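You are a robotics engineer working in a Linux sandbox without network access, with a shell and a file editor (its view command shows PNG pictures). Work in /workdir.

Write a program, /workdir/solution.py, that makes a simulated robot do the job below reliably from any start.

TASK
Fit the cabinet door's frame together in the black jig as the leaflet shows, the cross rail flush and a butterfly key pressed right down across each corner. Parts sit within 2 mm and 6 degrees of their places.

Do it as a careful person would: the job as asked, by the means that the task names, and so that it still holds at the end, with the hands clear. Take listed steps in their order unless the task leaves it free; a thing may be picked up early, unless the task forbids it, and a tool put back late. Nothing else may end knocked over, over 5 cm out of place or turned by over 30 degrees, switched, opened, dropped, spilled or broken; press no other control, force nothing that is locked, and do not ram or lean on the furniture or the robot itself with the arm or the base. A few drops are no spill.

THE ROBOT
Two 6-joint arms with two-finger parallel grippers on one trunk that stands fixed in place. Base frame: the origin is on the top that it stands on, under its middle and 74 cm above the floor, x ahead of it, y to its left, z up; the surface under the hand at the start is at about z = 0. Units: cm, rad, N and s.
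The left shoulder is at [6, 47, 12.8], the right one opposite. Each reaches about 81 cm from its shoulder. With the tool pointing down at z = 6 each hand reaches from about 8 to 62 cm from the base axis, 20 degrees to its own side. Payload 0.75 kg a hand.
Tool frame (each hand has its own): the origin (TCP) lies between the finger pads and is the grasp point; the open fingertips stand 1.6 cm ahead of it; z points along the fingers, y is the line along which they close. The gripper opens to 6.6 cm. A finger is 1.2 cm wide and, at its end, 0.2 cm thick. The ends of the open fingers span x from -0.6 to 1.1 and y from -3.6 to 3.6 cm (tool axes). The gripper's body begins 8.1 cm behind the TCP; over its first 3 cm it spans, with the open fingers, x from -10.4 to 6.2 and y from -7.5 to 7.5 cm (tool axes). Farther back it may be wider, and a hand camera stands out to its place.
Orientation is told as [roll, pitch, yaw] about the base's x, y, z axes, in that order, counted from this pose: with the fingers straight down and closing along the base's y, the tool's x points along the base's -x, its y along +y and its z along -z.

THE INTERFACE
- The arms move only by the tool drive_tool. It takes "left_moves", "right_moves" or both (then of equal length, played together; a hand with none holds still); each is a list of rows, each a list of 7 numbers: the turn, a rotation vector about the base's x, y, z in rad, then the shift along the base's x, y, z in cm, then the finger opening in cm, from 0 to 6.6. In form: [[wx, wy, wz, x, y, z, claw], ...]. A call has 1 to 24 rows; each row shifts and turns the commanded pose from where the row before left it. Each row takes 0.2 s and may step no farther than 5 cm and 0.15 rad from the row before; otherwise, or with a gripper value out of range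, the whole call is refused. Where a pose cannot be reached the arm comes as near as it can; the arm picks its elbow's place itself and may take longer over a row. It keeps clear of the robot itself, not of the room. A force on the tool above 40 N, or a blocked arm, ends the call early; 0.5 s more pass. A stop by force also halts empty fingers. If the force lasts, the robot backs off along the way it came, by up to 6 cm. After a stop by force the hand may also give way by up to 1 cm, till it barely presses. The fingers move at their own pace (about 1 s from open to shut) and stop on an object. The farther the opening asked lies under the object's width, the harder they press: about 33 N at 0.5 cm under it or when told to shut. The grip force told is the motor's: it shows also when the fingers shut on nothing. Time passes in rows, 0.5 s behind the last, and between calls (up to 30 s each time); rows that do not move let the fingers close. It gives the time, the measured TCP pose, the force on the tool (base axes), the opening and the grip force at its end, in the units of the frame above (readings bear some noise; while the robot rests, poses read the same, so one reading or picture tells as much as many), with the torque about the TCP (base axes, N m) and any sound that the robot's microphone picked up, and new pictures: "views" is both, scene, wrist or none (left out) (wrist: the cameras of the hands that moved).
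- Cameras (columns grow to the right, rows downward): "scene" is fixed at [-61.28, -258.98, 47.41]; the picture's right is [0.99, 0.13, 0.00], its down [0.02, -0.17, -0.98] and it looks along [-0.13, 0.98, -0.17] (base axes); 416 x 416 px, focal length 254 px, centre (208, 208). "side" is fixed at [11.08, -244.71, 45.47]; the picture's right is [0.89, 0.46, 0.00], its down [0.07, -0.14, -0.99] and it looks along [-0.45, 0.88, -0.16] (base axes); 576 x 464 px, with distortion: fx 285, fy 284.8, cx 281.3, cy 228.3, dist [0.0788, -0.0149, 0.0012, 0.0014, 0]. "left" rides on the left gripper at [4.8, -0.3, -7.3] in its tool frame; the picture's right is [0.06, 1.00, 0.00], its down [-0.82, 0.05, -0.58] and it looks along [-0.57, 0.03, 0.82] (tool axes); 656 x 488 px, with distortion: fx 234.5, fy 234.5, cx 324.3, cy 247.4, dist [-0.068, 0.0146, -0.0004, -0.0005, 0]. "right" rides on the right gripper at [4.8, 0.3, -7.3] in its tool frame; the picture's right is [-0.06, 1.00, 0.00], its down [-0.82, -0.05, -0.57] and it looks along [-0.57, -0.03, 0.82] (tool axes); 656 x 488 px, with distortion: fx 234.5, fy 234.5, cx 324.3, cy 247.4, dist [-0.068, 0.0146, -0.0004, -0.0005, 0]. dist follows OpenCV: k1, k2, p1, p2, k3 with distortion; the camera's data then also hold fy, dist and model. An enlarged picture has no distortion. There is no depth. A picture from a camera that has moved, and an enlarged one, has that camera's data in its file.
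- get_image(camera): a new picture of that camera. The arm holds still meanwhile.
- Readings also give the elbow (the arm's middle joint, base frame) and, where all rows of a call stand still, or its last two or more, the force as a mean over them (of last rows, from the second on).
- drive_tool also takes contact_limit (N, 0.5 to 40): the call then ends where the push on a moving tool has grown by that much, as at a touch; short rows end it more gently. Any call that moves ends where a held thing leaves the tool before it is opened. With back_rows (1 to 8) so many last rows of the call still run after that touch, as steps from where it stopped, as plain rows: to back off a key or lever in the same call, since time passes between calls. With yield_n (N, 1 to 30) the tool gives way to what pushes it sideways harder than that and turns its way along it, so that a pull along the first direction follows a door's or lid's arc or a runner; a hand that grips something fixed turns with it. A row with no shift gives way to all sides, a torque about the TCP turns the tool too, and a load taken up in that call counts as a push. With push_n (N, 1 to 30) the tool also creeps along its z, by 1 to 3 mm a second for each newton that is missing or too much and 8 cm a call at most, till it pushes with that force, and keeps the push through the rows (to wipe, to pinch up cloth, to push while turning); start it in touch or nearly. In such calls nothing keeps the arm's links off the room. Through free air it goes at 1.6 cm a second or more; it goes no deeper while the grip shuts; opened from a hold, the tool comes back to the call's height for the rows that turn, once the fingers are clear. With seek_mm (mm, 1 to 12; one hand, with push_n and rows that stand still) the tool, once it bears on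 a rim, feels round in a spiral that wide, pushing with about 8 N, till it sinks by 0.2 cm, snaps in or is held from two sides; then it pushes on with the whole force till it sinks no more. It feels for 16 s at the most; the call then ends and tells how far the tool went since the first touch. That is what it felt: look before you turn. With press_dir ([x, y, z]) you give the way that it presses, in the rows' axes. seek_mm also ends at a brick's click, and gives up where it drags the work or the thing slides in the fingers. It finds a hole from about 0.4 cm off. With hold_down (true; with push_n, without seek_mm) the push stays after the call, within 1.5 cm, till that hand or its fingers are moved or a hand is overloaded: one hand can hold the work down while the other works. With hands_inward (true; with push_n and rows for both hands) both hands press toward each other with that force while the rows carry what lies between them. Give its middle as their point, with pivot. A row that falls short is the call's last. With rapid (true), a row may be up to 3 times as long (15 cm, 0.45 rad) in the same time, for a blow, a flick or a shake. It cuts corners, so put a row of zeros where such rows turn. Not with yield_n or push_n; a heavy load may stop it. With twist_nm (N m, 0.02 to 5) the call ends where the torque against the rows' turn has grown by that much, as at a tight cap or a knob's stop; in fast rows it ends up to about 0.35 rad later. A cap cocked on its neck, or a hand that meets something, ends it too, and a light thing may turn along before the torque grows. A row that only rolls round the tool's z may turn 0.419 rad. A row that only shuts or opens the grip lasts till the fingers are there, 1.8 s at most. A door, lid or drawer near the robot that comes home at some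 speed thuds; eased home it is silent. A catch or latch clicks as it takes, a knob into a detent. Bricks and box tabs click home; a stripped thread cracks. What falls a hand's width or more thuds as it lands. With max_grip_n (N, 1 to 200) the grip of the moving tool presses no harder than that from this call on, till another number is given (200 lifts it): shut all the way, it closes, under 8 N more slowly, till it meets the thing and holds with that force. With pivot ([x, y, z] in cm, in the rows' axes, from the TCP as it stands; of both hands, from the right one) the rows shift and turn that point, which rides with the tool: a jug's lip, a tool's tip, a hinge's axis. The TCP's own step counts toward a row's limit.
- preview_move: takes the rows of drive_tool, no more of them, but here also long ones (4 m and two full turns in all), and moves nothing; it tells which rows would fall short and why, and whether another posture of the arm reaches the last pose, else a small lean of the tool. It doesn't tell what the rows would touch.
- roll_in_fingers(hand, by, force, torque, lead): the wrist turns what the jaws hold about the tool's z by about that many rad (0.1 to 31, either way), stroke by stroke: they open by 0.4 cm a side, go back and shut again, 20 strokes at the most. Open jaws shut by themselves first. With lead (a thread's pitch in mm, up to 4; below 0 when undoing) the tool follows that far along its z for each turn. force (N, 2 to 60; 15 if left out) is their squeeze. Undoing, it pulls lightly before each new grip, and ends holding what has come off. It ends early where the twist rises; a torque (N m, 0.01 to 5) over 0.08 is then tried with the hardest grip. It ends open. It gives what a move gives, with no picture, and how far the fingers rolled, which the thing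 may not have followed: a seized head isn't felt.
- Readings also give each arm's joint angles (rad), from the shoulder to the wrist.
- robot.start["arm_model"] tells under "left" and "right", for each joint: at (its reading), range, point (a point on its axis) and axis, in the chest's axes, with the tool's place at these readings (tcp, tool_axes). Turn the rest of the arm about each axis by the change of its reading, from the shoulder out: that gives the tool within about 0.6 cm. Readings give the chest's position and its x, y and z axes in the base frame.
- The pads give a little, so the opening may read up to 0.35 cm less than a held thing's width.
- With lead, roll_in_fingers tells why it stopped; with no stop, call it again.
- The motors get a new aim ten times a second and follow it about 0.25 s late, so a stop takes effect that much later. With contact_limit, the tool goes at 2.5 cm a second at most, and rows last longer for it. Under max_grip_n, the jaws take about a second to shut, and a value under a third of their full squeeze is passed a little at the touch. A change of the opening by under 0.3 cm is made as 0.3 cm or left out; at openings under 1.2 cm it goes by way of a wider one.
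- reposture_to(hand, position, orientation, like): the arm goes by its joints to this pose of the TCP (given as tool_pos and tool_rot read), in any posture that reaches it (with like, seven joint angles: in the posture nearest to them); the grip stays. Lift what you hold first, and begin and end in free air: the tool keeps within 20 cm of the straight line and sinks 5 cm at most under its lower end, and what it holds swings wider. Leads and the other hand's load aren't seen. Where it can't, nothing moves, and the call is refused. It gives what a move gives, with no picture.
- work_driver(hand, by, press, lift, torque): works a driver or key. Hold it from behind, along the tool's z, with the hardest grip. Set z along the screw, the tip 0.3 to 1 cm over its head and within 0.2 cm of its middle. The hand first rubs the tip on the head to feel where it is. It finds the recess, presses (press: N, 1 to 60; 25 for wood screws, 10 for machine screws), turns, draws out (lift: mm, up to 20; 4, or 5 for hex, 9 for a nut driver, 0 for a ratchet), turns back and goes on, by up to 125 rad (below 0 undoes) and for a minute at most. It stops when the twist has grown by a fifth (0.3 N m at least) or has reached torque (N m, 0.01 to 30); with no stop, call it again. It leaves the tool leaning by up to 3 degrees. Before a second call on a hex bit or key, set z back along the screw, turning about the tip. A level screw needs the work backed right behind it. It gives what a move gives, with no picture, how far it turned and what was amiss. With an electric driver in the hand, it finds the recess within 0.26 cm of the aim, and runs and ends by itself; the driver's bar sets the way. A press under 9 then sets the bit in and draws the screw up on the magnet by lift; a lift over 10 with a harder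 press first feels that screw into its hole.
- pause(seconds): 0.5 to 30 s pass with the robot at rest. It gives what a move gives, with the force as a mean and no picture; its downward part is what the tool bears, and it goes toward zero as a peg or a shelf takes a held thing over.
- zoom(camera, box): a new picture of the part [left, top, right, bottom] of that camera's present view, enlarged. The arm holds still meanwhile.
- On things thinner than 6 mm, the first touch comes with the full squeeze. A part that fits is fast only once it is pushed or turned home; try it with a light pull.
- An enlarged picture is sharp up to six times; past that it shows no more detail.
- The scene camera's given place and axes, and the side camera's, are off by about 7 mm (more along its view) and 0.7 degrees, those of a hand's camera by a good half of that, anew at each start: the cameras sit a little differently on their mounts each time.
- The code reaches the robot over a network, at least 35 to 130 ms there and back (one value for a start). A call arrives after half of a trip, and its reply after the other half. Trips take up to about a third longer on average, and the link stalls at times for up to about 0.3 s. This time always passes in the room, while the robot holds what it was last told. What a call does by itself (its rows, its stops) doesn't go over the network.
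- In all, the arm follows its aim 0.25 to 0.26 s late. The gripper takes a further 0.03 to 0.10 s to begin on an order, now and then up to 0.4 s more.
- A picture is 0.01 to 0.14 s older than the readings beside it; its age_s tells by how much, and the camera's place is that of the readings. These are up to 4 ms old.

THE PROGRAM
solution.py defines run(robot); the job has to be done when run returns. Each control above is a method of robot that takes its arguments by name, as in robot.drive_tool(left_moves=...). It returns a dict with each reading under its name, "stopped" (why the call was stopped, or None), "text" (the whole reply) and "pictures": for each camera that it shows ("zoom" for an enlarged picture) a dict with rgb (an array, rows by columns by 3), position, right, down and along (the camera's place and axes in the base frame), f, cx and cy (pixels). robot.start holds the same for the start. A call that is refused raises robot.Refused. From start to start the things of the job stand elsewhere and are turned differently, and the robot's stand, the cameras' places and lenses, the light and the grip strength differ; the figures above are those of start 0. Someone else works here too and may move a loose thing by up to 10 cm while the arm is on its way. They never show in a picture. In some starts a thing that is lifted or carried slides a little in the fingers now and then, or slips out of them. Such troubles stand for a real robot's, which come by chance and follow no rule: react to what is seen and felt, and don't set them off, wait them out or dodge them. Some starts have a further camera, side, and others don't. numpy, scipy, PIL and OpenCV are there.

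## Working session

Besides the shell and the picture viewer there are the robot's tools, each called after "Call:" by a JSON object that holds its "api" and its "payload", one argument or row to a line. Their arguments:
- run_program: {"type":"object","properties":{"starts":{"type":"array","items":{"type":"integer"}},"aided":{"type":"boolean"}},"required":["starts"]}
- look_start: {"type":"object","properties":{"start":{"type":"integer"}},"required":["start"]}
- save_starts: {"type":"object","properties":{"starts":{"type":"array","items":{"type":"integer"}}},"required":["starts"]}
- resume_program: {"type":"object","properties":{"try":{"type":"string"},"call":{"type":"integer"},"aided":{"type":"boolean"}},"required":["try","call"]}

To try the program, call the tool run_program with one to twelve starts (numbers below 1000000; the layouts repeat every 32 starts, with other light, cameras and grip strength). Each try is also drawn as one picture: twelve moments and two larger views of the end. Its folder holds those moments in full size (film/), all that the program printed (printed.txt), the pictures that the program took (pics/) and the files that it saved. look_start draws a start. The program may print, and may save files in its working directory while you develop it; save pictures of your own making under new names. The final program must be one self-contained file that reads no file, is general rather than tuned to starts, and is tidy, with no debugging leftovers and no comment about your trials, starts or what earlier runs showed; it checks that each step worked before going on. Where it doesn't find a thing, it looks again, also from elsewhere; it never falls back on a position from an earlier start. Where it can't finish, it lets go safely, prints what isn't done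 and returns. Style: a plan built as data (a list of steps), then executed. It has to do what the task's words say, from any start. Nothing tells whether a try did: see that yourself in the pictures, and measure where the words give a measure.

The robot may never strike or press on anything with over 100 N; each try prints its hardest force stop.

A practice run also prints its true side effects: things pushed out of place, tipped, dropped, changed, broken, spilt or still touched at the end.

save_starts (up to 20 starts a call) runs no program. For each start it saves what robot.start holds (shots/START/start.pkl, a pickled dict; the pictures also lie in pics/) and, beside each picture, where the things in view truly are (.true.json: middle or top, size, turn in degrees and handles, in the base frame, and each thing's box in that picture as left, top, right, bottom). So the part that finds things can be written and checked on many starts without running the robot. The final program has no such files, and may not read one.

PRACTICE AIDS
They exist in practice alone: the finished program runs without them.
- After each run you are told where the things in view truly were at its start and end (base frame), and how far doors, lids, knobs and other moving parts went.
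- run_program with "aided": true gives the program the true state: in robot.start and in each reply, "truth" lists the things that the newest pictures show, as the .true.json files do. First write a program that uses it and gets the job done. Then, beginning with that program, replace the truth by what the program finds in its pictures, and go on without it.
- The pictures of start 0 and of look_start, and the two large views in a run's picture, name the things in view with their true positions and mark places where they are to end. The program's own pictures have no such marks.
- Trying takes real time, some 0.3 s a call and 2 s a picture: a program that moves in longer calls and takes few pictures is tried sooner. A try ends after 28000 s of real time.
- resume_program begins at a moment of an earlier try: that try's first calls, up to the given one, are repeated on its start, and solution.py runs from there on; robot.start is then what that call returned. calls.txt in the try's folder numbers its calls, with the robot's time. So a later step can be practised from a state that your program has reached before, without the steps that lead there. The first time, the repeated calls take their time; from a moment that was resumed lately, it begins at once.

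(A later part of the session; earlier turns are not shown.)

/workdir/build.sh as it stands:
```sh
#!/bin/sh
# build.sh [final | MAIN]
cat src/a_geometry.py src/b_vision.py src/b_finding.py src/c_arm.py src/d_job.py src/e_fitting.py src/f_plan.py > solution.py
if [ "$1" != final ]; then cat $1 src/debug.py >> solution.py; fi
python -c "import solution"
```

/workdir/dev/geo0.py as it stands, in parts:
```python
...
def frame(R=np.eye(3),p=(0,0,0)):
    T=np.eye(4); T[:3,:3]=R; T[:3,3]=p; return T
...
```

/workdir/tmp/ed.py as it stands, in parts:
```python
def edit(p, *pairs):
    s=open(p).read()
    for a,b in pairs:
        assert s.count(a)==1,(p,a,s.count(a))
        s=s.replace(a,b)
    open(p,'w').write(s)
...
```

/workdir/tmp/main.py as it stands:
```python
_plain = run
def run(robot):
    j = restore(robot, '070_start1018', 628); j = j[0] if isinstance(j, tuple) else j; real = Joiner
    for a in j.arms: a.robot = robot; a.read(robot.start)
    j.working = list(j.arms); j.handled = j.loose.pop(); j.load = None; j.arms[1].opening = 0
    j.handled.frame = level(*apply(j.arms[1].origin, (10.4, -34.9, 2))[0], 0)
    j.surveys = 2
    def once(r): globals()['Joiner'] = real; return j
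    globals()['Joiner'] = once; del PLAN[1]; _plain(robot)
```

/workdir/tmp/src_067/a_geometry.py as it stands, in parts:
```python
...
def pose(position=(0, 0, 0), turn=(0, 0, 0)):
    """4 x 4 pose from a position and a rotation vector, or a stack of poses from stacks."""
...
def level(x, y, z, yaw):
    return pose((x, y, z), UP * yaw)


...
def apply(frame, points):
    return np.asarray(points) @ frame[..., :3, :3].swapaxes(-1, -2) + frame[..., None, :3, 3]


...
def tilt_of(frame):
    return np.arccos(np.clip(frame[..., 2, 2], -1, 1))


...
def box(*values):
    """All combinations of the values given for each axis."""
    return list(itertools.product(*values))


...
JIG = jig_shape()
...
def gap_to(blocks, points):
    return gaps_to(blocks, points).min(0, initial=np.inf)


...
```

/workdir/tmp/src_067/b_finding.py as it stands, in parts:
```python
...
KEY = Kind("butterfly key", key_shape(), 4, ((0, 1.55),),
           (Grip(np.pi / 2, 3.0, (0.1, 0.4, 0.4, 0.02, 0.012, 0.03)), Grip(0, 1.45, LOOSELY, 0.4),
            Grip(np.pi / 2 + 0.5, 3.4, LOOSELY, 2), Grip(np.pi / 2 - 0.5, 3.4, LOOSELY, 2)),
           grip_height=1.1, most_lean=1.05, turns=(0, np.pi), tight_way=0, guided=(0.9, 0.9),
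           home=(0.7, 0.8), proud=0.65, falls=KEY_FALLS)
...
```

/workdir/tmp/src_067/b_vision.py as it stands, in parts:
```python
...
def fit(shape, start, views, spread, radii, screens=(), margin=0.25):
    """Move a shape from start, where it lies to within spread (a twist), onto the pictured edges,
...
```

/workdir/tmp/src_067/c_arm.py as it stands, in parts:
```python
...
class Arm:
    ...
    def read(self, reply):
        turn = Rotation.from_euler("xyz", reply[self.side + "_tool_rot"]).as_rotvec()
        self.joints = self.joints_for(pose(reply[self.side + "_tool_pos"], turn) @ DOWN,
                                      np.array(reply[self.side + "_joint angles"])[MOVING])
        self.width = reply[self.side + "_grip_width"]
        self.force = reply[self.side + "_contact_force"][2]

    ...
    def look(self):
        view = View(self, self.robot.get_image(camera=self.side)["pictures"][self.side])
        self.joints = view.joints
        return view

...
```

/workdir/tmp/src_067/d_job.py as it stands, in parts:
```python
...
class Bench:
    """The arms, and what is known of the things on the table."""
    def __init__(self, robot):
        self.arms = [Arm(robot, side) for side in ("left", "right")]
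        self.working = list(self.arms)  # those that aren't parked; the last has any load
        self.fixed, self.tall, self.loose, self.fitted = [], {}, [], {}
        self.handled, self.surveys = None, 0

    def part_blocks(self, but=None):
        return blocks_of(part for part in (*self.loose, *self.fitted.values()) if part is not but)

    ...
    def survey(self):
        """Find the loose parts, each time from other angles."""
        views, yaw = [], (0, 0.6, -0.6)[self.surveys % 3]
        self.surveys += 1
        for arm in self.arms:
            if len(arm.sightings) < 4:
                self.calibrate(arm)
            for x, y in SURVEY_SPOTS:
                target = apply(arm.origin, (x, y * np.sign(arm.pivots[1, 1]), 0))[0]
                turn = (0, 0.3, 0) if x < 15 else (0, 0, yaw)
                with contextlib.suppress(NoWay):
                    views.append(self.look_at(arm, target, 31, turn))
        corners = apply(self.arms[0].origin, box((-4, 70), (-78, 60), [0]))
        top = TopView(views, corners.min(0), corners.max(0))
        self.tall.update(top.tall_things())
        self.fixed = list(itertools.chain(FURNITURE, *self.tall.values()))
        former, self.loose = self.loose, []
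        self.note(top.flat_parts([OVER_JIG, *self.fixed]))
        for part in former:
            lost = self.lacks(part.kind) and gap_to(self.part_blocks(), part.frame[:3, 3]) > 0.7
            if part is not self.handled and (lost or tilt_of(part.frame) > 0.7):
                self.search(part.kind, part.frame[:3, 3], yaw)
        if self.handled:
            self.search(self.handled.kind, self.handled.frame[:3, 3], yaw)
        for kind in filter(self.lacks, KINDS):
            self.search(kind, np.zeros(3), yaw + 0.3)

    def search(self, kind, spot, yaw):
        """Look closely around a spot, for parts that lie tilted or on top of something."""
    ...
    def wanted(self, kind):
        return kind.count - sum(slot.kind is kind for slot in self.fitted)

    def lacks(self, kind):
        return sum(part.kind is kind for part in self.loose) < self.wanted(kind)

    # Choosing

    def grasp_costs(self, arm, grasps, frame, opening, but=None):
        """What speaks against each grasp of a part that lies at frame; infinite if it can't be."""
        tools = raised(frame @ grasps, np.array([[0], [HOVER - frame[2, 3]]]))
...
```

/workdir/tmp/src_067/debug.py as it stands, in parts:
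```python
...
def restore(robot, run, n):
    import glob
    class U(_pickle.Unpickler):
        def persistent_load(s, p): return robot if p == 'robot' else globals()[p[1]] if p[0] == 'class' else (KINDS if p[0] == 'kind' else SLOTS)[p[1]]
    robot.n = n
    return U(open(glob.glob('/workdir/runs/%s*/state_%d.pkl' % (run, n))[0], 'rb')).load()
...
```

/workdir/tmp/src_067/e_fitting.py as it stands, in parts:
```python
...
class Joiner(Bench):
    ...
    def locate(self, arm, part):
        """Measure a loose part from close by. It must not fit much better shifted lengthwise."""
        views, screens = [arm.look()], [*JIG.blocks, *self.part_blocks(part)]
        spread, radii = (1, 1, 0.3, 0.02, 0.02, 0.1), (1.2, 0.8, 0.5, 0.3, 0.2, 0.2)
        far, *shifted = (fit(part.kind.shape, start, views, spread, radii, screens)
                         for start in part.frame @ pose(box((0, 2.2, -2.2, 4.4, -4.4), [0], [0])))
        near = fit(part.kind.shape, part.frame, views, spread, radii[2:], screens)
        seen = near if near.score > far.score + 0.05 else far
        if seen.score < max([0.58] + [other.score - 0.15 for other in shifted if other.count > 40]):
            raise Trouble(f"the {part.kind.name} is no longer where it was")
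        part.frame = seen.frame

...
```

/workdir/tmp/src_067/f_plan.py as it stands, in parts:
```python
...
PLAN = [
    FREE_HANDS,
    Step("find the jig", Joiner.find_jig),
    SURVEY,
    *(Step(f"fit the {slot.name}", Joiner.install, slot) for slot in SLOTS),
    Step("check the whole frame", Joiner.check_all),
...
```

```bash
cd /workdir && cat src/b_vision.py src/b_finding.py
```

```text
# --------------------------------------------------------------------------------------- vision

def camera_pose(picture):
    axes = np.column_stack([picture["right"], picture["down"], picture["along"]])
    return pose(picture["position"], rotvec(axes))


class View:
    """A picture from a hand's camera, placed in the world by that arm's calibration."""

    def __init__(self, arm, picture):
        self.arm, self.width = arm, arm.width
        self.joints = arm.joints_for(camera_pose(picture) @ inv(arm.mount), arm.joints)
        self.image = cv2.GaussianBlur(picture["rgb"].astype(np.float32), (0, 0), 0.7)
        self.focal = picture["f"]
        self.centre = np.array([picture["cx"], picture["cy"]]) - 0.5
        self.distortion = picture.get("dist", np.zeros(5))
        self.refresh()

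    def refresh(self):
        self.tool, self.camera = self.arm.tool(self.joints), self.arm.camera(self.joints)
        self.eye = self.camera[:3, 3]

    def project(self, points):
        local = (points - self.eye) @ self.camera[:3, :3]
        ray = local[..., :2] / np.maximum(local[..., 2:], 0.1)
        r2, xy = dot(ray, ray)[..., None], ray[..., :1] * ray[..., 1:]
        k1, k2, p1, p2, k3 = self.distortion
        bent = (ray * (1 + r2 * (k1 + r2 * (k2 + r2 * k3)))
                + 2 * xy * (p1, p2) + (r2 + 2 * ray ** 2) * (p2, p1))
        return self.focal * bent + self.centre

    def colours(self, points):
        """The colours at a table (rows x columns x 3) of points."""
        pixels = self.project(points).astype(np.float32)
        return cv2.remap(self.image, pixels, None, cv2.INTER_LINEAR,
                         borderMode=cv2.BORDER_REPLICATE)

    def shows(self, points, screens=(), margin=0.25):
        """Which points are in the picture, clear of the fingers and of the blocks in screens."""
        pixels = self.project(points)
        shown = ((pixels > 4) & (pixels < np.subtract(self.image.shape[1::-1], 5))).all(1)
        fingers = [block(apply(self.tool, finger_corners(self.width, side, margin)))
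                   for side in (1, -1)]
        shown[shown] = ~hidden_by([*fingers, *screens], points[shown], self.eye)
        return shown

    def match(self, shape, frame, screens, margin, radius):
        """Look across each visible edge point of a shape for the step in colour that it makes.

        Gives the points and the ways across (in the shape's frame), how far off the steps are,
        how strong they are, and the size of a pixel there."""
        eye = apply(inv(frame), self.eye)[0]
        points, across, facing, on_top, paler = shape.edges_from(eye, frame[2, :3])
        chosen = facing > np.clip(100 / self.focal, 0.12, 0.25)
        chosen &= on_top | (radius < 0.35 and not shape.dim)
        chosen[chosen] = self.shows(apply(frame, points[chosen]), screens, margin)
        points, across, along = points[chosen], across[chosen], shape.along[chosen]
        if not len(points):
            return points, across, *np.zeros((3, 0))
        pixel = (apply(frame, points) - self.eye) @ self.camera[:3, 2] / self.focal
        reach = np.maximum(radius, 1.5 * pixel)[:, None]
        shares = np.linspace(-1, 1, 25)
        offsets, half = reach * shares, np.maximum(pixel[:, None], reach / 12)

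        def profile(distances):
            line = points[:, None] + across[:, None] * distances[..., None]
            return sum(self.colours(apply(frame, line + (side * along)[:, None]))
                       for side in (-0.06, 0, 0.06)) / 3

        inner, outer = profile(offsets - half), profile(offsets + half)
        step = (inner - outer) / (20 + (inner + outer).mean((1, 2), keepdims=True) / 2)
        light = step.mean(2, keepdims=True)
        strength = norm(light + 2.5 * (step - light), axis=2)
        strength[paler[chosen]] *= light[paler[chosen], :, 0] > 0
        before, here, after = strength[:, :-2], strength[:, 1:-1], strength[:, 2:]
        peaks = here * (here >= before) * (here > after)
        merit = np.minimum(peaks, 0.2 + 0.2 * peaks) * np.exp(-shares[1:-1] ** 2)
        best = np.arange(len(points)), merit.argmax(1)
        between = (before - after)[best] / np.minimum(2 * (before - 2 * here + after)[best], -1e-6)
        found = offsets[:, 1:-1][best] + np.clip(between, -0.5, 0.5) * reach[:, 0] / 12
        return points, across, found, peaks[best], pixel


@dataclass
class Fit:
    frame: np.ndarray        # the shape's pose
    information: np.ndarray  # inverse covariance of a twist in the shape's frame
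    score: float             # the share of its visible edge points that the pictures bear out
    count: int               # how many edge points are visible

    @property
    def evidence(self):
        return (self.score - 0.5) * self.count


def fit(shape, start, views, spread, radii, screens=(), margin=0.25):
    """Move a shape from start, where it lies to within spread (a twist), onto the pictured edges,
    looking for them within each of the radii in turn, but not within margin of the fingers."""
    prior, frame = np.diag(1 / np.square(spread)), start
    for radius in radii:
        points, across, found, strength, pixel = (
            np.concatenate(column) for column in
            zip(*(view.match(shape, frame, screens, margin, radius) for view in views)))
        jacobian = np.c_[across, np.cross(points, across)]
        noise = np.hypot(0.5 * pixel, max(0.02, 0.2 * radius))
        so_far, change = untwist(inv(start) @ frame), np.zeros(6)
        for loose in (4, 3, 2, 1.5, 1.5):
            misfit = (found - jacobian @ change) / noise
            weights = (strength > 0.03) / (1 + (misfit / loose) ** 2) ** 2 / (4 * noise ** 2)
            information = jacobian.T @ (weights[:, None] * jacobian)
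            change = np.linalg.solve(information + prior,
                                     jacobian.T @ (weights * found) - prior @ so_far)
        frame = frame @ twist(change)
    agrees = (strength > 0.05) & (abs(found - jacobian @ change) < 1.3 * noise)
    return Fit(frame, information, agrees.sum() / max(len(agrees), 1), len(agrees))


class Grid:
    """Square cells on a level plane; a map over them has y down its rows and x along them."""

    def __init__(self, low, high, z, cell):
        xs, ys = (np.arange(a, b, cell) for a, b in zip(low[:2], high[:2]))
        self.points = np.dstack([*np.meshgrid(xs, ys), np.full((len(ys), len(xs)), z)])
        self.cell = cell

    def paint(self, view, screens=()):
        """What a view shows of the plane, and where it shows it."""
        shown = view.shows(self.points.reshape(-1, 3), screens).reshape(self.points.shape[:2])
        return view.colours(self.points), shown

    def stencil(self, outlines, yaw, radius, scale=1.0):
        """The outlines turned by yaw, filled in on a square of cells."""
        size = int(radius / self.cell)
        stencil = np.zeros((2 * size + 1, 2 * size + 1), np.uint8)
        turn = level(0, 0, 0, yaw)[:2, :2] * scale / self.cell
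        corners = [np.int32(np.round((outline @ turn.T + size) * 16)) for outline in outlines]
        return cv2.fillPoly(stencil, corners, 1, shift=4).astype(np.float32)


def spot_jig(view, around):
    """Where the jig's pattern of pale stops on a dark board best fits a view, and how well."""
    grid = Grid(around - 45, around + 45, around[2], 0.4)
    colours, shown = grid.paint(view)
    light = np.log(colours.mean(2) + 10)
    light = np.where(shown, np.clip(light - np.median(light[shown]), -0.4, 0.4), 0)
    light = cv2.GaussianBlur(light.astype(np.float32), (0, 0), 1.2)
    best = (-np.inf, None)
    for yaw, scale in itertools.product(np.arange(-15, 15) * np.pi / 30, (0.9, 1.0, 1.1)):
        stops = grid.stencil(JIG.tops, yaw, 21, scale)
        board = grid.stencil([BOARD], yaw, 21, scale) * (1 - stops)
        near = cv2.dilate(stops, np.ones((9, 9))) * board
        kernel = 2 * stops / stops.sum() - board / board.sum() - near / near.sum()
        scores = cv2.filter2D(light, -1, kernel, borderType=cv2.BORDER_CONSTANT)
        if scores.max() > best[0]:
            spot = grid.points[np.unravel_index(scores.argmax(), scores.shape)]
            spot = view.eye + (spot - view.eye) / scale
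            best = (scores.max(), level(*(spot - JIG.height * UP), yaw))
    return best


# ------------------------------------------------------------------------------- finding things

ON_EDGE = box((np.pi / 2, -np.pi / 2), [0], [0])
ON_END = rotvec(pose(turn=np.outer(np.arange(6) * np.pi / 6, UP)) @ pose(turn=(0, np.pi / 2, 0)))
BAR_FALLS = (*box([0], np.add.outer((0, np.pi), (0, 0.1, -0.1, 0.22, -0.22)).flat, [0]), *ON_EDGE)
KEY_FALLS = (*box((0, 0.5, -0.5), (0, 0.4, -0.4), (0, 0.4, -0.4)), *ON_EDGE, *ON_END)


@dataclass
class Grip:
    yaw: float   # of the hand against the part
    span: float  # the part's width between the fingers
    slack: tuple = (0.4, 0.1, 0.4, 0.012, 0.08, 0.012)  # how it may shift and turn there
    cost: float = 0


@dataclass(eq=False)
class Kind:
    name: str
    shape: Shape
    count: int
    approach: tuple               # the stations on its way in, as (y, z) from its place
    grips: tuple                  # the first serves to fit it, the others only to lay it elsewhere
    grip_spots: tuple = (0,)      # where along it the fingers may hold it
    grip_height: float = 0.45     # of the fingertips over its underside
    most_lean: float = 0.75       # of the hand, about the line along which the fingers close
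    turns: tuple = (0,)           # the turns about the vertical that leave it the same
    tight_way: float = np.pi / 2  # the direction in which its fit is the closest
    guided: tuple = (0.7, 0.7)    # from how far over it on its place guides it, along x and y
    home: tuple = (0.18, 0.3)     # how far over its place it may be let go, at first and at last
    proud: float = 0              # how far it may stand out for a press to take it home
    falls: tuple = BAR_FALLS      # the turns that a fall may leave it with


LOOSELY = (0.3, 0.3, 0.4, 0.1, 0.1, 0.1)
RAIL = Kind("long rail", mitred_shape(DOOR_Y, True), 2, ((0, 1.35),), (Grip(0, WIDTH),),
            grip_spots=(-1.3, 1.3, -3, 3, -5, 5))
# A side comes in from outside, just over the stops, so that its mitres push the rails into line.
SIDE = Kind("short side", mitred_shape(DOOR_X, False), 2, ((-0.35, 2.15), (-0.35, 1.5), (0, 1.35)),
            (Grip(0, WIDTH),), grip_spots=(0, -1.5, 1.5, -3, 3))
CROSS = Kind("cross rail", cross_shape(), 1, ((0, 2.15),), (Grip(0, 2.58),),
             grip_spots=(0, -1.5, 1.5, -3, 3), turns=(0, np.pi), tight_way=0,
             guided=(1.5, 0.6), home=(0.18, 0.6), proud=1.1)
KEY = Kind("butterfly key", key_shape(), 4, ((0, 1.55),),
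           (Grip(np.pi / 2, 3.0, (0.1, 0.4, 0.4, 0.02, 0.012, 0.03)), Grip(0, 1.45, LOOSELY, 0.4),
            Grip(np.pi / 2 + 0.5, 3.4, LOOSELY, 2), Grip(np.pi / 2 - 0.5, 3.4, LOOSELY, 2)),
           grip_height=1.1, most_lean=1.05, turns=(0, np.pi), tight_way=0, guided=(0.9, 0.9),
           home=(0.7, 0.8), proud=0.65, falls=KEY_FALLS)
KINDS = (RAIL, SIDE, CROSS, KEY)


@dataclass(eq=False)
class Part:
    kind: Kind
    frame: np.ndarray
    seen: Fit = None  # by which it was found

    @property
    def blocks(self):
        return placed_blocks(self.kind.shape.blocks, self.frame)

    @property
    def points(self):
        return apply(self.frame, self.kind.shape.points)

    @property
    def roll(self):
        """By how many quarter turns about its length it lies on another face than it should."""
        return round(np.arctan2(self.frame[2, 1], self.frame[2, 2]) / (np.pi / 2))


def blocks_of(parts):
    return [planes for part in parts for planes in part.blocks]


def distinct(parts):
    """The parts without those that overlap an earlier one of the same wood."""
    kept = []
    for part in parts:
        shape = part.kind.shape
        core = apply(part.frame, shape.points * (0.8, 0.5, 0) + UP * shape.height / 2)
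        if all((gap_to(other.blocks, core) < 0).mean() < 0.2
               for other in kept if other.kind.shape.pale == shape.pale):
            kept.append(part)
    return kept


class TopView:
    """The table from above, merged from the views that look the most steeply down on each spot."""

    def __init__(self, views, low, high):
        self.grid, self.views = Grid(low, high, TABLE_Z + THICKNESS, 0.2), views
        total, weights = 0, 1e-9
        for view in views:
            colours, shown = self.grid.paint(view)
            weight = (shown * unit(view.eye - self.grid.points)[..., 2] ** 12)[..., None]
            total, weights = total + colours * weight, weights + weight
        shown = weights[..., 0] > 1e-4
        bare = shown & (gap_to([OVER_JIG], self.grid.points) > 1)
        colours = total / weights
        colours[~shown] = usual = np.median(colours[bare], axis=0)
        table = cv2.medianBlur(np.where(bare[..., None], colours, usual).astype(np.uint8), 101)
        red, green, blue = cv2.split(np.log((colours + 10) / (table + 10.0)).astype(np.float32))
        self.light = (red + green + blue) / 3
        self.red = 2 * red - green - blue
        self.white = np.log(colours.min(2) + 10).astype(np.float32)

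    def spots(self, likeness, outlines, yaws, least):
        """Scores and poses, best first, at which outlines enclose a patch of high likeness."""
        radius = norm(np.vstack(outlines), axis=1).max() + 1.5
        best, turns = np.zeros((2, *likeness.shape))
        for yaw in yaws:
            inside = self.grid.stencil(outlines, yaw, radius)
            around = cv2.dilate(inside, np.ones((9, 9))) - inside
            scores = cv2.filter2D(likeness, -1, inside / inside.sum() - around / around.sum(),
                                  borderType=cv2.BORDER_CONSTANT)
            turns, best = np.where(scores > best, yaw, turns), np.maximum(scores, best)
        while best.max() > least:
            cell = np.unravel_index(best.argmax(), best.shape)
            yield best[cell], level(*self.grid.points[cell][:2], TABLE_Z, turns[cell])
            best[norm(self.grid.points - self.grid.points[cell], axis=2) < 2.5] = 0

    def spots_of(self, kind, least, scale=1.0, doubtful=False):
        """Where the wood and the outline of a kind show. doubtful cells count neither way."""
        if kind.shape.pale:
            likeness = np.where(doubtful, np.float32(0.4), np.clip(self.light / 0.3, 0, 1))
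        else:
            likeness = np.clip(self.red / 0.3, 0, 1) * (self.light < 0.05) * (self.red < 0.6)
        yaws = np.arange(0, 2 * np.pi / len(kind.turns), 0.08 if kind.shape.pale else 0.12)
        return self.spots(likeness, [scale * top for top in kind.shape.tops], yaws, least)

    def flat_parts(self, barred):
        """The parts that lie flat on the table outside the barred blocks, the surest first."""
        candidates = []
        for kind in KINDS:
            spots = ((likeness, frame) for likeness, frame in self.spots_of(kind, 0.4)
                     if gap_to(barred, frame[:3, 3] + UP) > 0)
            for likeness, frame in itertools.islice(spots, 8 * kind.count):
                points = Part(kind, frame).points[::5]
                views = sorted(self.views, key=lambda view: (
                    view.shows(points) * unit(view.eye - points)[:, 2] ** 2).sum())
                fits = [fit(kind.shape, frame, [view], (1, 1, 0.1, 0.01, 0.01, 0.1),
                            (0.8, 0.5, 0.3, 0.2)) for view in views[-3:]]
                weights = [rank * (seen.count + 1) for rank, seen in enumerate(fits, 1)]
                score = np.average([seen.score for seen in fits], weights=weights)
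                if score > 0.68 and likeness * score > 0.46:
                    seen = max(fits, key=lambda seen: seen.evidence)
                    candidates.append((likeness * score, Part(kind, seen.frame, seen)))
        return [part for _, part in sorted(candidates, key=lambda candidate: -candidate[0])]

    def fallen_parts(self, kind, views, known):
        """The parts of a kind that may lie here in any way, on the table or on the known things,
        as views from different sides show them."""
        eye, shape, spread = self.views[0].eye, kind.shape, (1, 1, 1, 0.2, 0.2, 0.2)
        screens = JIG.blocks + blocks_of(known)
        solid = [TABLE, *JIG.blocks, *placed_blocks(screens, pose(UP * (POCKET_FLOOR - THICKNESS)))]
        doubtful = hidden_by(screens, self.grid.points.reshape(-1, 3), eye)
        spots = self.spots_of(kind, 0.2, 1.06, doubtful.reshape(self.light.shape))
        middle = self.grid.points.mean((0, 1))
        spots = sorted(itertools.islice(spots, 20),
                       key=lambda spot: 0.015 * norm(spot[1][:3, 3] - middle) - spot[0])
        for _, spot in spots[:8]:
            sight = spot[:3, 3] + THICKNESS * UP - eye
            for top, fall in itertools.product((0.3, 1.5, 2.7, 3.8), kind.falls):
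                under = eye + sight * (top - eye[2]) / sight[2] - shape.height * UP
                start = level(*under, yaw_of(spot)) @ tumbled(fall)
                seen = fit(shape, start, views, spread, (1, 0.7, 0.5), screens)
                if seen.score > 0.6:
                    seen = fit(shape, seen.frame, views, spread, (0.3, 0.2, 0.2), screens)
                    part = Part(kind, seen.frame, seen)
                    if (seen.score > 0.65 and seen.count > 0.35 * len(shape.points)
                            and norm(seen.frame[2, :3] - start[2, :3]) < 0.3
                            and gap_to(solid, part.points).min() > -0.3
                            and gap_to([TABLE, *screens], part.points).min() < 0.5):
                        yield part

    def tall_things(self):
        """Blocks around the leaflet, found by its white foot behind the jig, and the red sleeve."""
        edge = np.clip((self.white - np.roll(self.white, 6, axis=1)) / 0.15, -1, 1)
        feet = self.spots(edge, [rectangle((0, 1.2), (-21, 21))], np.arange(-0.3, 0.3, 0.02), 0.5)
        feet = (frame for _, frame in feet if 12.6 < frame[0, 3] < 25)
        wedge = block([(x, y, z) for x, z in ((-1, 0), (12.5, 27), (20, 0)) for y in (-22.5, 22.5)])
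        sleeves = self.spots(np.clip(self.red / 0.4 - 1, 0, 1), [circle(2.1)], [0], 0.35)
        things = {"leaflet": [wedge @ inv(frame) for frame in itertools.islice(feet, 1)],
                  "sleeve": [upright(circle(3.2), 0, 8) @ inv(frame) for _, frame in sleeves]}
        return {name: blocks for name, blocks in things.items() if blocks}
```

```bash
cd /workdir && cat src/debug.py; cat tmp/lk.py; cat tmp/fin.py; cat tmp/f.sh
```

```text
# ======================================================================== development only
import pickle as _pickle, time as _time, traceback as _tb
np.set_printoptions(precision=3, suppress=True, linewidth=200)
class Recorder:
    def __init__(s, robot):
        s.r = robot; s.start = robot.start; s.Refused = robot.Refused; s.log = []; s.n = 0; s.truth = {}
    def __getattr__(s, name):
        def call(**kw):
            r = getattr(s.r, name)(**kw); s.n += 1
            q = {k: v for k, v in r.items() if k != 'pictures'}
            q['pictures'] = {c: {k: v for k, v in p.items() if k != 'rgb'} for c, p in (r.get('pictures') or {}).items()}
            s.log.append((name, kw, q))
            if r.get('stopped'): _long('  [%d] STOPPED' % s.n, r['stopped'])
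            elif 'out of reach' in r.get('text', '') or 'short' in r.get('text', ''): print('  [%d] TEXT' % s.n, [l for l in r['text'].split('\n') if 'reach' in l or 'short' in l])
            return r
        return call
NOTES = []
_view_init = View.__init__
def _vi(self, arm, picture):
    _view_init(self, arm, picture); self.n = getattr(arm.robot, 'n', 0); self.cam = 'zoom' if 'dist' not in picture else arm.side
    self.meta = {k: v for k, v in picture.items() if k != 'rgb'}
View.__init__ = _vi
def _freeze(v): return dict(n=v.n, cam=v.cam, side=v.arm.side, joints=v.joints, width=v.width, tool=v.tool, camera=v.camera, meta=v.meta)
_fit = fit
def fit(shape, start, views, spread, radii, screens=(), margin=0.25):
    f = _fit(shape, start, views, spread, radii, screens, margin)
    if spread[3] != 0.2: NOTES.append(('fit', shape_name(shape), start, [_freeze(v) for v in views], spread, radii, list(screens), f.frame, f.score, f.count))
    return f
def shape_name(s):
    for k, v in globals().items():
        if v is s and k.isupper(): return k
        if hasattr(v, 'shape') and getattr(v, 'shape') is s and k.isupper(): return k
_run = run
def run(robot):
    rec = Recorder(robot); t = _time.time(); REC[:] = [rec]
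    try: _run(rec)
    except Exception: _tb.print_exc(file=__import__('sys').stdout)
    finally:
        print('calls', rec.n, 'real %.0f s, cpu %.0f s' % (_time.time() - t, _time.process_time()))
        _pickle.dump(dict(start={k: v for k, v in rec.start.items() if k != 'pictures'}, log=rec.log, notes=NOTES, first=rec.n - len(rec.log)), open('log.pkl', 'wb'))
def checkpoint(label, state):
    import io
    class P(_pickle.Pickler):
        def persistent_id(s, o):
            if type(o) is Recorder: return 'robot'
            if isinstance(o, type) and globals().get(o.__name__) is o and o.__module__ == __name__: return ('class', o.__name__)
            for i, k in enumerate(KINDS):
                if o is k: return ('kind', i)
            for i, k in enumerate(SLOTS):
                if o is k: return ('slot', i)
    f = io.BytesIO(); P(f, 1).dump(state); n = REC[0].n
    open('state_%d.pkl' % n, 'wb').write(f.getvalue()); print('== checkpoint', label, 'call', n)
def restore(robot, run, n):
    import glob
    class U(_pickle.Unpickler):
        def persistent_load(s, p): return robot if p == 'robot' else globals()[p[1]] if p[0] == 'class' else (KINDS if p[0] == 'kind' else SLOTS)[p[1]]
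    robot.n = n
    return U(open(glob.glob('/workdir/runs/%s*/state_%d.pkl' % (run, n))[0], 'rb')).load()
REC = []
def true_parts(robot, arm):
    """Truth of the last pictures, in the base frame."""
    for _, _, r in robot.log[::-1]:
        t = r.get('truth')
        if t: return t['things'] if isinstance(t, dict) else t
def _wrap(cls, name, before=None, after=None):
    f = getattr(cls, name)
    def g(self, *a, **k):
        x = before(self, *a, **k) if before else None
        r = f(self, *a, **k)
        if after: after(self, r, x, *a, **k)
        return r
    g.__name__ = name; setattr(cls, name, g)
def _n(): return REC[0].n if REC else 0
def _f(v, d=2): return ' '.join('%.*f' % (d, x) for x in v)
LONG = []
def _long(*a): LONG.append(' '.join(map(str, a))); open('long.txt', 'a').write(LONG[-1] + '\n')
def _short(*a): print(*a); _long(*a)
def _lastfits(k): return ' '.join('%s%.2f/%d' % (n[1][0], n[8], n[9]) for n in NOTES[k:])
_checkpoint = checkpoint
def checkpoint(label, state):
    import io, contextlib
    with contextlib.redirect_stdout(io.StringIO()): _checkpoint(label, state)
    _long('== checkpoint', label, _n())
if REC is not None:
    _wrap(Bench, 'survey', None, lambda s, r, x: (_short('[%d] survey' % _n(), ''.join(p.kind.name[0] for p in s.loose), 'tall', len(s.fixed) - len(FURNITURE), 'cal', [len(a.sightings) for a in s.arms])))
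    _wrap(Joiner, 'install', lambda s, slot: checkpoint(slot.name, s))
    _wrap(Bench, 'choose', None, lambda s, m, x, slot: _long('[%d]' % _n(), slot.name, m.arm.side, 'span %.1f cost %.1f lean %.2f spot %.1f' % (m.grip.span, m.cost, tilt_of(m.grasp @ DOWN), (m.grasp @ pose(TIP))[0, 3]), 'RELAY ' + _f(m.goal[:3, 3], 0) if not slot.has(Part(slot.kind, m.goal)) else ''))
    _wrap(Joiner, 'locate', lambda s, a, p: (len(NOTES), p.frame), lambda s, r, x, a, p: _long('  [%d] locate' % _n(), _lastfits(x[0]).split()[0], _f(step_between(x[1], p.frame)[[0, 1, 2, 5]])))
    _wrap(Joiner, 'measure_load', lambda s, *a: (len(NOTES), s.load.frame), lambda s, r, x, a, *k: _long('  [%d] load' % _n(), 'w', a.width, ' '.join(_lastfits(x[0]).split()[:1] + sorted(_lastfits(x[0]).split())[-1:]), _f(untwist(inv(x[1]) @ s.load.frame), 3)))
    _wrap(Joiner, 'gauge', lambda s, *a: len(NOTES), lambda s, r, x, a, slot, goal: (_long('  [%d] gauge' % _n(), _lastfits(x + 13), _f(untwist(inv(goal) @ r), 3)), checkpoint('gauge', (s, a, slot, goal, r))))
    TRACE = []
    def _creep(s, r, x, miss, sink, wiggle=None): TRACE.append((s.tool(), s.push, wiggle is not None))
    _wrap(Arm, 'creep', None, _creep)
    def _settled(s, r, x, arm, place, *a):
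        kind, held = s.load.kind, s.load.frame
        at = [untwist(inv(place) @ t @ held) for t, _, _ in TRACE]
        _long('  [%d] settle' % _n(), r, 'n', len(TRACE), 'wig', sum(t[2] for t in TRACE), ' '.join('%.1f,%.1f,%.1f%s(%.0f)' % (*u[:3] * 10, '*' * t[2], t[1]) for u, t in list(zip(at, TRACE))[-8:]), _f(at[-1][3:] * 1000, 0), 'F', _f(REC[0].log[-1][2][arm.side + '_contact_force'], 0))
        print('%s%d/%d%s' % (kind.name[0], len(TRACE), sum(t[2] for t in TRACE), '' if r else '!'), end=' ')
    _wrap(Joiner, 'settle', lambda *a, **k: TRACE.clear(), _settled)
    def _conf(s, r, x, slot, views):
        if len(NOTES) == x: return _long('  [%d] confirm' % _n(), slot.name, 'unseen')
        n = NOTES[x + 1] if NOTES[x + 1][8] > NOTES[x][8] + .05 else NOTES[x]
        e = min((untwist(inv(slot.frame @ level(0, 0, 0, t)) @ n[7]) for t in slot.kind.turns), key=lambda e: abs(e[5]))
        if not r or slot is list(s.fitted)[-1] or len(s.fitted) == 9: _long('  [%d] confirm' % _n(), slot.name, r, _lastfits(x), _f(e[:3]), _f(e[3:], 3))
        if not r: print('?' + slot.kind.name[0], end=' ')
    _wrap(Joiner, 'confirm', lambda *a: len(NOTES), _conf)
    _wrap(Bench, 'entered', lambda *a: len(NOTES), lambda s, r, x, kind, place, views: _long('  [%d] entered' % _n(), kind.name, _lastfits(x), _f(untwist(inv(place) @ max(NOTES[x:], key=lambda n: n[8])[7])), bool(r)))
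    _wrap(Joiner, 'turn_over', lambda s, p: (checkpoint('turn', (s, p)), _short('[%d] TURN' % _n(), p.kind.name, p.roll)))
    _wrap(Bench, 'choose_handover', None, lambda s, r, x, p: _long('  handover', r[0].arm.side, 'cost %.1f' % r[0].cost, *('| lean %.2f spot %.1f' % (np.arcsin(g[0, 2]), (g @ pose(TIP))[0, 3]) for g in (r[0].grasp, r[2])), _f(r[0].goal[:3, 3], 0)))
    _wrap(Joiner, 'free_hands', lambda s: _n() and checkpoint('setback', s))
    _wrap(Bench, 'search', lambda s, *a: (checkpoint('search', (s, *a)), _time.process_time())[1], lambda s, r, x, kind, spot, yaw: _long('  [%d] search' % _n(), kind.name, _f(spot, 0), 'cpu %.0f' % (_time.process_time() - x), ' | '.join(_f(untwist(p.frame)[:3], 1) + ' t%.2f' % tilt_of(p.frame) for p in s.loose if p.kind is kind)))
    def print(*a, **k):
        import builtins
        if str(a[0]).startswith('Setback'): a = ('[%d] ' % _n() + a[0][:110],); _long(*a)
        builtins.print(*a, **k)
    for _st in PLAN: _st.action = getattr(Joiner, _st.action.__name__)
import sys,glob; sys.path[:0]=['tmp']
from lg import *
for d in sorted(glob.glob('runs/0[67]*/log.pkl')):
    N=pickle.load(open(d,'rb'))['notes']
    for i,n in enumerate(N):
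        if n[0]=='fit' and tuple(n[5])==(0.5,0.3,0.2,0.2) and i>=5 and len(N[i-5][5])==6:
            far,sh,near=N[i-5],N[i-4:i],n
            s=near[8] if near[8]>far[8]+.05 else far[8]
            best=max([o[8] for o in sh if o[9]>40],default=0)
            if s>=0.58 and s<best-0.15 or (n[1]=='KEY' and 0.45<s<0.75):
                print(d[5:-8],n[3][0]['n'],n[1],'far %.2f/%d near %.2f'%(far[8],far[9],near[8]),' '.join('%.2f/%d'%(o[8],o[9]) for o in sh),'REJ' if s<max(.58,best-.15) else '')
import sys,glob; sys.path[:0]=['tmp']
from lg import *
W=np.array([(7.5,0,2.4),(0,11,2.4),(0,0,2.4),(7.3,10.8,3.1)])
for d in sorted(glob.glob('runs/%s*'%sys.argv[1])):
    L=load(d[5:]); T=[r['truth'] for _,_,r in L['log'] if r.get('truth') and r['pictures']][-2:]
    th={}
    for t in T:
        for x in (t['things'] if isinstance(t,dict) else t):
            if any(w in x['name'] for w in ('rail','side','key')): th[(x['name'],)+tuple(np.round(x['centre'],0))]=x
    c=np.mean([x['centre'] for x in th.values() if 'maple' in x['name']],0)*[1,1,0]
    E=np.array([min((abs(np.array(x['centre'])-c)-w for w in W),key=np.linalg.norm) for x in th.values()])
    print(d[5:],len(th),'xy %.2f z %.2f tilt %d'%(np.linalg.norm(E[:,:2],axis=1).max(),abs(E[:,2]).max(),max(x['tilt'] for x in th.values())),end=' | ')
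grep -v checkpoint runs/$1/long.txt | awk -v a=$2 -v b=$3 '{if (match($0,/\[[0-9]+\]/)) n=substr($0,RSTART+1,RLENGTH-2)+0; if(n>=a&&n<=b) print}' | grep -v "entered.*False" | cut -c1-${4:-200}
```

```bash
cd /workdir && python - <<'E'
import sys; sys.path[:0]=['tmp']
from ed import edit
edit('src/e_fitting.py',
('''        """Measure a loose part from close by. It must not fit much better shifted lengthwise."""
        views, screens = [arm.look()], [*JIG.blocks, *self.part_blocks(part)]
        spread, radii = (1, 1, 0.3, 0.02, 0.02, 0.1), (1.2, 0.8, 0.5, 0.3, 0.2, 0.2)
        far, *shifted = (fit(part.kind.shape, start, views, spread, radii, screens)
                         for start in part.frame @ pose(box((0, 2.2, -2.2, 4.4, -4.4), [0], [0])))
''','''        """Measure a loose part from close by. A bar must not fit much better shifted lengthwise."""
        views, screens = [arm.look()], [*JIG.blocks, *self.part_blocks(part)]
        up, radii = part.frame[2, :3] ** 2, (1.2, 0.8, 0.5, 0.3, 0.2, 0.2)
        spread = np.r_[1 - 0.7 * up, 0.02 + 0.08 * up]
        shifts = (0,) if part.kind is KEY else (0, 2.2, -2.2, 4.4, -4.4)
        far, *shifted = (fit(part.kind.shape, start, views, spread, radii, screens)
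                         for start in part.frame @ pose(box(shifts, [0], [0])))
'''))
edit('src/d_job.py',
('''        self.handled, self.surveys = None, 0
''','''        self.handled, self.missed, self.surveys = None, [], 0
'''),
('''        former, self.loose = self.loose, []
''','''        former, self.loose = [*self.missed, *self.loose], []
'''),
('''            lost = self.lacks(part.kind) and gap_to(self.part_blocks(), part.frame[:3, 3]) > 0.7
            if part is not self.handled and (lost or tilt_of(part.frame) > 0.7):
''','''            if part is not self.handled and (self.misses(part) or tilt_of(part.frame) > 0.7):
'''),
('''            self.search(kind, np.zeros(3), yaw + 0.3)
''','''            self.search(kind, np.zeros(3), yaw + 0.3)
        self.missed = list(filter(self.misses, former))
'''),
('''        return sum(part.kind is kind for part in self.loose) < self.wanted(kind)
''','''        return sum(part.kind is kind for part in self.loose) < self.wanted(kind)

    def misses(self, part):
        """Whether a part that was seen before is neither at its spot nor found elsewhere."""
        return self.lacks(part.kind) and gap_to(self.part_blocks(), part.frame[:3, 3]) > 0.7
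'''))
E
sed -e 's/j.surveys = 2/j.surveys = 0; j.missed = []/' tmp/main_1018.py > tmp/main.py; ./build.sh tmp/main.py; awk 'length>100' src/[a-f]*.py; grep -n "def box" -A4 src/a_geometry.py
```

```text
        s.r = robot; s.start = robot.start; s.Refused = robot.Refused; s.log = []; s.n = 0; s.truth = {}
            q['pictures'] = {c: {k: v for k, v in p.items() if k != 'rgb'} for c, p in (r.get('pictures') or {}).items()}
            elif 'out of reach' in r.get('text', '') or 'short' in r.get('text', ''): print('  [%d] TEXT' % s.n, [l for l in r['text'].split('\n') if 'reach' in l or 'short' in l])
    _view_init(self, arm, picture); self.n = getattr(arm.robot, 'n', 0); self.cam = 'zoom' if 'dist' not in picture else arm.side
def _freeze(v): return dict(n=v.n, cam=v.cam, side=v.arm.side, joints=v.joints, width=v.width, tool=v.tool, camera=v.camera, meta=v.meta)
    if spread[3] != 0.2: NOTES.append(('fit', shape_name(shape), start, [_freeze(v) for v in views], spread, radii, list(screens), f.frame, f.score, f.count))
        _pickle.dump(dict(start={k: v for k, v in rec.start.items() if k != 'pictures'}, log=rec.log, notes=NOTES, first=rec.n - len(rec.log)), open('log.pkl', 'wb'))
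            if isinstance(o, type) and globals().get(o.__name__) is o and o.__module__ == __name__: return ('class', o.__name__)
        def persistent_load(s, p): return robot if p == 'robot' else globals()[p[1]] if p[0] == 'class' else (KINDS if p[0] == 'kind' else SLOTS)[p[1]]
    _wrap(Bench, 'survey', None, lambda s, r, x: (_short('[%d] survey' % _n(), ''.join(p.kind.name[0] for p in s.loose), 'tall', len(s.fixed) - len(FURNITURE), 'cal', [len(a.sightings) for a in s.arms])))
    _wrap(Bench, 'choose', None, lambda s, m, x, slot: _long('[%d]' % _n(), slot.name, m.arm.side, 'span %.1f cost %.1f lean %.2f spot %.1f' % (m.grip.span, m.cost, tilt_of(m.grasp @ DOWN), (m.grasp @ pose(TIP))[0, 3]), 'RELAY ' + _f(m.goal[:3, 3], 0) if not slot.has(Part(slot.kind, m.goal)) else ''))
    _wrap(Joiner, 'locate', lambda s, a, p: (len(NOTES), p.frame), lambda s, r, x, a, p: _long('  [%d] locate' % _n(), _lastfits(x[0]).split()[0], _f(step_between(x[1], p.frame)[[0, 1, 2, 5]])))
    _wrap(Joiner, 'measure_load', lambda s, *a: (len(NOTES), s.load.frame), lambda s, r, x, a, *k: _long('  [%d] load' % _n(), 'w', a.width, ' '.join(_lastfits(x[0]).split()[:1] + sorted(_lastfits(x[0]).split())[-1:]), _f(untwist(inv(x[1]) @ s.load.frame), 3)))
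    _wrap(Joiner, 'gauge', lambda s, *a: len(NOTES), lambda s, r, x, a, slot, goal: (_long('  [%d] gauge' % _n(), _lastfits(x + 13), _f(untwist(inv(goal) @ r), 3)), checkpoint('gauge', (s, a, slot, goal, r))))
    def _creep(s, r, x, miss, sink, wiggle=None): TRACE.append((s.tool(), s.push, wiggle is not None))
        _long('  [%d] settle' % _n(), r, 'n', len(TRACE), 'wig', sum(t[2] for t in TRACE), ' '.join('%.1f,%.1f,%.1f%s(%.0f)' % (*u[:3] * 10, '*' * t[2], t[1]) for u, t in list(zip(at, TRACE))[-8:]), _f(at[-1][3:] * 1000, 0), 'F', _f(REC[0].log[-1][2][arm.side + '_contact_force'], 0))
        print('%s%d/%d%s' % (kind.name[0], len(TRACE), sum(t[2] for t in TRACE), '' if r else '!'), end=' ')
        e = min((untwist(inv(slot.frame @ level(0, 0, 0, t)) @ n[7]) for t in slot.kind.turns), key=lambda e: abs(e[5]))
        if not r or slot is list(s.fitted)[-1] or len(s.fitted) == 9: _long('  [%d] confirm' % _n(), slot.name, r, _lastfits(x), _f(e[:3]), _f(e[3:], 3))
    _wrap(Bench, 'entered', lambda *a: len(NOTES), lambda s, r, x, kind, place, views: _long('  [%d] entered' % _n(), kind.name, _lastfits(x), _f(untwist(inv(place) @ max(NOTES[x:], key=lambda n: n[8])[7])), bool(r)))
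    _wrap(Joiner, 'turn_over', lambda s, p: (checkpoint('turn', (s, p)), _short('[%d] TURN' % _n(), p.kind.name, p.roll)))
    _wrap(Bench, 'choose_handover', None, lambda s, r, x, p: _long('  handover', r[0].arm.side, 'cost %.1f' % r[0].cost, *('| lean %.2f spot %.1f' % (np.arcsin(g[0, 2]), (g @ pose(TIP))[0, 3]) for g in (r[0].grasp, r[2])), _f(r[0].goal[:3, 3], 0)))
    _wrap(Bench, 'search', lambda s, *a: (checkpoint('search', (s, *a)), _time.process_time())[1], lambda s, r, x, kind, spot, yaw: _long('  [%d] search' % _n(), kind.name, _f(spot, 0), 'cpu %.0f' % (_time.process_time() - x), ' | '.join(_f(untwist(p.frame)[:3], 1) + ' t%.2f' % tilt_of(p.frame) for p in s.loose if p.kind is kind)))
105:def box(*values):
106-    """All combinations of the values given for each axis."""
107-    return list(itertools.product(*values))
108-
109-
```

Call:
{"api": "resume_program", "payload": {
  "try": "069_start1018",
  "call": 657,
  "aided": true
}}

```text
start 1018: the program ran to its end; ended at 1347 s after 154 calls; force stops 0; side effects: none; picture: runs/072_start1018/film.png
truly, at the start (base frame, cm): long maple rail middle [31.6, 20.5, 0.9], turned -7.0 degrees; long maple rail middle [36.5, 28.6, 0.9], turned 3.0 degrees; short maple side middle [23.1, -26.3, 0.9], turned -24.0 degrees; short maple side middle [34.2, -45.9, 0.9], turned -162.0 degrees; walnut cross rail middle [40.8, 40.4, 0.9], turned -71.0 degrees; walnut butterfly key middle [10.4, -34.9, 1.0], turned 104.0 degrees; walnut butterfly key middle [35.5, -32.0, 1.0], turned -69.0 degrees; walnut butterfly key middle [41.3, -26.1, 1.0], turned 28.0 degrees; walnut butterfly key middle [47.8, -29.8, 1.0], turned 94.0 degrees; cabinet door leaflet middle [57.2, -3.5, 13.3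], turned -90.0 degrees
truly, at the end (base frame, cm): long maple rail middle [38.5, -0.1, 2.4], turned 90.0 degrees; long maple rail middle [23.5, 0.0, 2.4], turned -90.0 degrees; short maple side middle [31.0, 11.0, 2.4], turned 180.0 degrees; short maple side middle [30.9, -11.0, 2.4], turned 0.0 degrees; walnut cross rail middle [31.0, 0.0, 2.4], turned 0.0 degrees; walnut butterfly key middle [23.7, -10.8, 3.1], turned 135.0 degrees; walnut butterfly key middle [23.7, 10.8, 3.1], turned -135.0 degrees; walnut butterfly key middle [38.3, 10.8, 3.1], turned -47.0 degrees; walnut butterfly key middle [38.2, -10.8, 3.1], turned -137.0 degrees; spindle knob middle [33.0, 66.0, 18.7], turned -90.0 degrees; clamping washer middle [33.0, 66.0, 17.0], turned -90.0 degrees; worn sanding sleeve middle [33.0, 66.0, 12.4], turned -90.0 degrees; new sanding sleeve middle [26.0, 48.5, 3.8], turned -90.0 degrees; cabinet door leaflet middle [57.2, -3.5, 13.3], turned -90.0 degrees; blue scrap tray middle [29.0, 88.5, 1.8], turned -90.0 degrees
[679] survey b tall 2 cal [18, 10]
b10/0 b9/2 The frame is fitted together.
calls 782 real 196 s, cpu 68 s
```

```bash
cd /workdir && sh tmp/f.sh 072_start1018 600 900 170; cat > tmp/main.py <<'E'
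_plain = run
def run(robot):
    j = restore(robot, '070_start1018', 628); j = j[0] if isinstance(j, tuple) else j; real = Joiner
    for a in j.arms: a.robot = robot; a.read(robot.start)
    j.working = list(j.arms); j.loose[-1].frame = level(*apply(j.arms[1].origin, (10.4, -34.9, 2))[0], 0); j.handled = None; j.load = None; j.arms[1].opening = 0
    j.surveys = 0; j.missed = []
    search = Bench.search
    Bench.search = lambda s, *a: None if s.surveys == 1 else search(s, *a)
    def once(r): globals()['Joiner'] = real; return j
    globals()['Joiner'] = once; del PLAN[1]; _plain(robot)
E
./build.sh tmp/main.py
```

```text
  [679] search butterfly key -20 -35 1 cpu 9 -21.4 -30.9 0.3 t1.60
[679] survey b tall 2 cal [18, 10]
[679] near right key right span 1.4 cost -13.1 lean 0.75 spot 0.0 RELAY -16 -10 -2
  [682] locate K1.00/56 -0.09 0.07 -0.14 0.01
  [688] locate K0.99/89 0.00 -0.08 -0.11 -0.00
  [697] load w 1.33 K0.53/154 K0.72/131 0.020 0.059 -0.126 0.000 -0.034 0.069
  [701] load w 1.33 K0.64/139 K0.67/158 0.031 0.033 0.026 -0.001 -0.004 -0.025
  [713] settle True n 10 wig 0 0.9,0.6,15.0(0) -0.6,0.3,10.0(0) 0.2,0.4,7.7(0) 0.4,-0.1,5.4(-0) 1.1,0.1,3.4(0) 0.2,-0.3,-0.1(0) 0.1,-0.2,-0.2(3) 0.1,0.0,-0.3(6) 1 -5 1 F 
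[716] near right key right span 3.0 cost 0.0 lean 0.00 spot 0.0 
  [720] locate K0.99/84 0.02 -0.14 -0.02 -0.04
  [726] locate K0.99/122 0.03 -0.02 -0.03 -0.00
  [734] load w 2.87 K0.34/110 K0.96/112 -0.114 0.206 -0.050 0.005 -0.006 0.009
  [739] load w 2.87 K0.79/111 K0.86/111 -0.004 -0.002 -0.026 0.015 -0.003 -0.001
  [739] gauge J0.72/46 R0.97/168 S0.95/143 -0.030 0.017 0.043 0.000 0.000 -0.023
  [750] settle True n 9 wig 2 0.3,0.1,15.6(0) -0.4,-0.2,13.1(0) -0.8,0.0,10.3(0) -0.7,0.7,9.7(2) -0.9,0.9,9.1(4) -1.2,1.1,8.6*(5) -1.2,0.9,4.3*(0) -1.2,0.9,3.7(1) 2 3 1 F
  [754] entered butterfly key K0.99/85 K1.00/87 K0.98/88 0.02 0.08 0.09 0.03 0.03 0.01 True
  [772] confirm far rail True R0.79/535 R0.79/534 R0.45/524 -0.05 -0.08 -0.02 -0.028 0.000 -0.002
  [772] confirm near rail True R0.87/602 R0.87/602 R0.86/534 0.03 -0.02 0.05 0.014 -0.002 -0.001
  [772] confirm left side True S0.88/336 S0.88/335 S0.19/440 -0.10 -0.08 -0.03 -0.025 -0.005 -0.001
  [772] confirm right side True S0.81/433 S0.81/433 S0.81/424 0.09 -0.04 -0.02 0.010 0.001 -0.000
  [772] confirm cross rail True C0.78/562 C0.75/588 C0.45/692 0.14 -0.04 -0.04 0.019 0.006 -0.005
  [772] confirm near left key True K0.81/175 K0.82/175 0.05 0.02 -0.13 -0.032 -0.004 -0.018
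  [772] confirm far right key True K0.76/171 K0.78/170 0.11 0.03 -0.08 -0.012 -0.011 -0.025
  [772] confirm near right key True K0.90/154 K0.89/154 0.01 -0.10 0.00 0.011 0.015 -0.000
  [776] confirm far rail True R0.88/565 R0.89/565 R0.42/611 -0.07 -0.04 0.01 -0.020 -0.000 -0.002
  [776] confirm near rail True R0.85/575 R0.85/575 R0.86/510 0.07 -0.05 0.16 -0.008 -0.006 -0.001
  [776] confirm left side True S0.83/396 S0.83/398 S0.55/403 -0.10 -0.04 0.01 -0.021 -0.012 0.005
  [776] confirm right side True S0.91/289 S0.91/289 S0.93/277 0.08 -0.04 0.10 -0.007 -0.004 -0.000
  [776] confirm cross rail True C0.82/588 C0.82/588 C0.46/692 0.11 -0.09 0.01 -0.005 0.008 -0.003
  [776] confirm near left key True K0.80/171 K0.80/171 0.01 0.00 -0.11 -0.030 0.007 -0.019
  [776] confirm near right key True K0.98/163 K0.98/163 -0.03 -0.05 0.10 0.016 0.018 -0.001
  [780] confirm far rail True R0.85/644 R0.85/643 R0.45/721 -0.05 -0.06 -0.05 -0.018 0.006 -0.006
  [780] confirm near rail True R0.81/414 R0.81/414 R0.76/360 0.06 -0.08 0.07 -0.031 -0.006 0.002
  [780] confirm left side True S0.80/425 S0.80/426 S0.18/523 -0.03 -0.07 -0.01 -0.024 -0.011 0.006
  [780] confirm right side True S0.90/286 S0.91/286 S0.94/264 -0.18 -0.04 0.04 0.000 0.002 -0.001
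  [780] confirm cross rail True C0.81/588 C0.81/588 C0.45/692 0.10 -0.06 -0.02 -0.004 0.004 -0.003
  [780] confirm far left key True K0.76/164 K0.76/164 0.01 0.06 -0.10 0.011 0.008 -0.024
  [780] confirm near left key True K0.84/177 K0.84/176 0.01 0.02 -0.07 -0.026 0.003 -0.017
  [780] confirm far right key True K0.83/170 K0.82/170 0.01 0.02 -0.11 -0.012 0.003 -0.028
```

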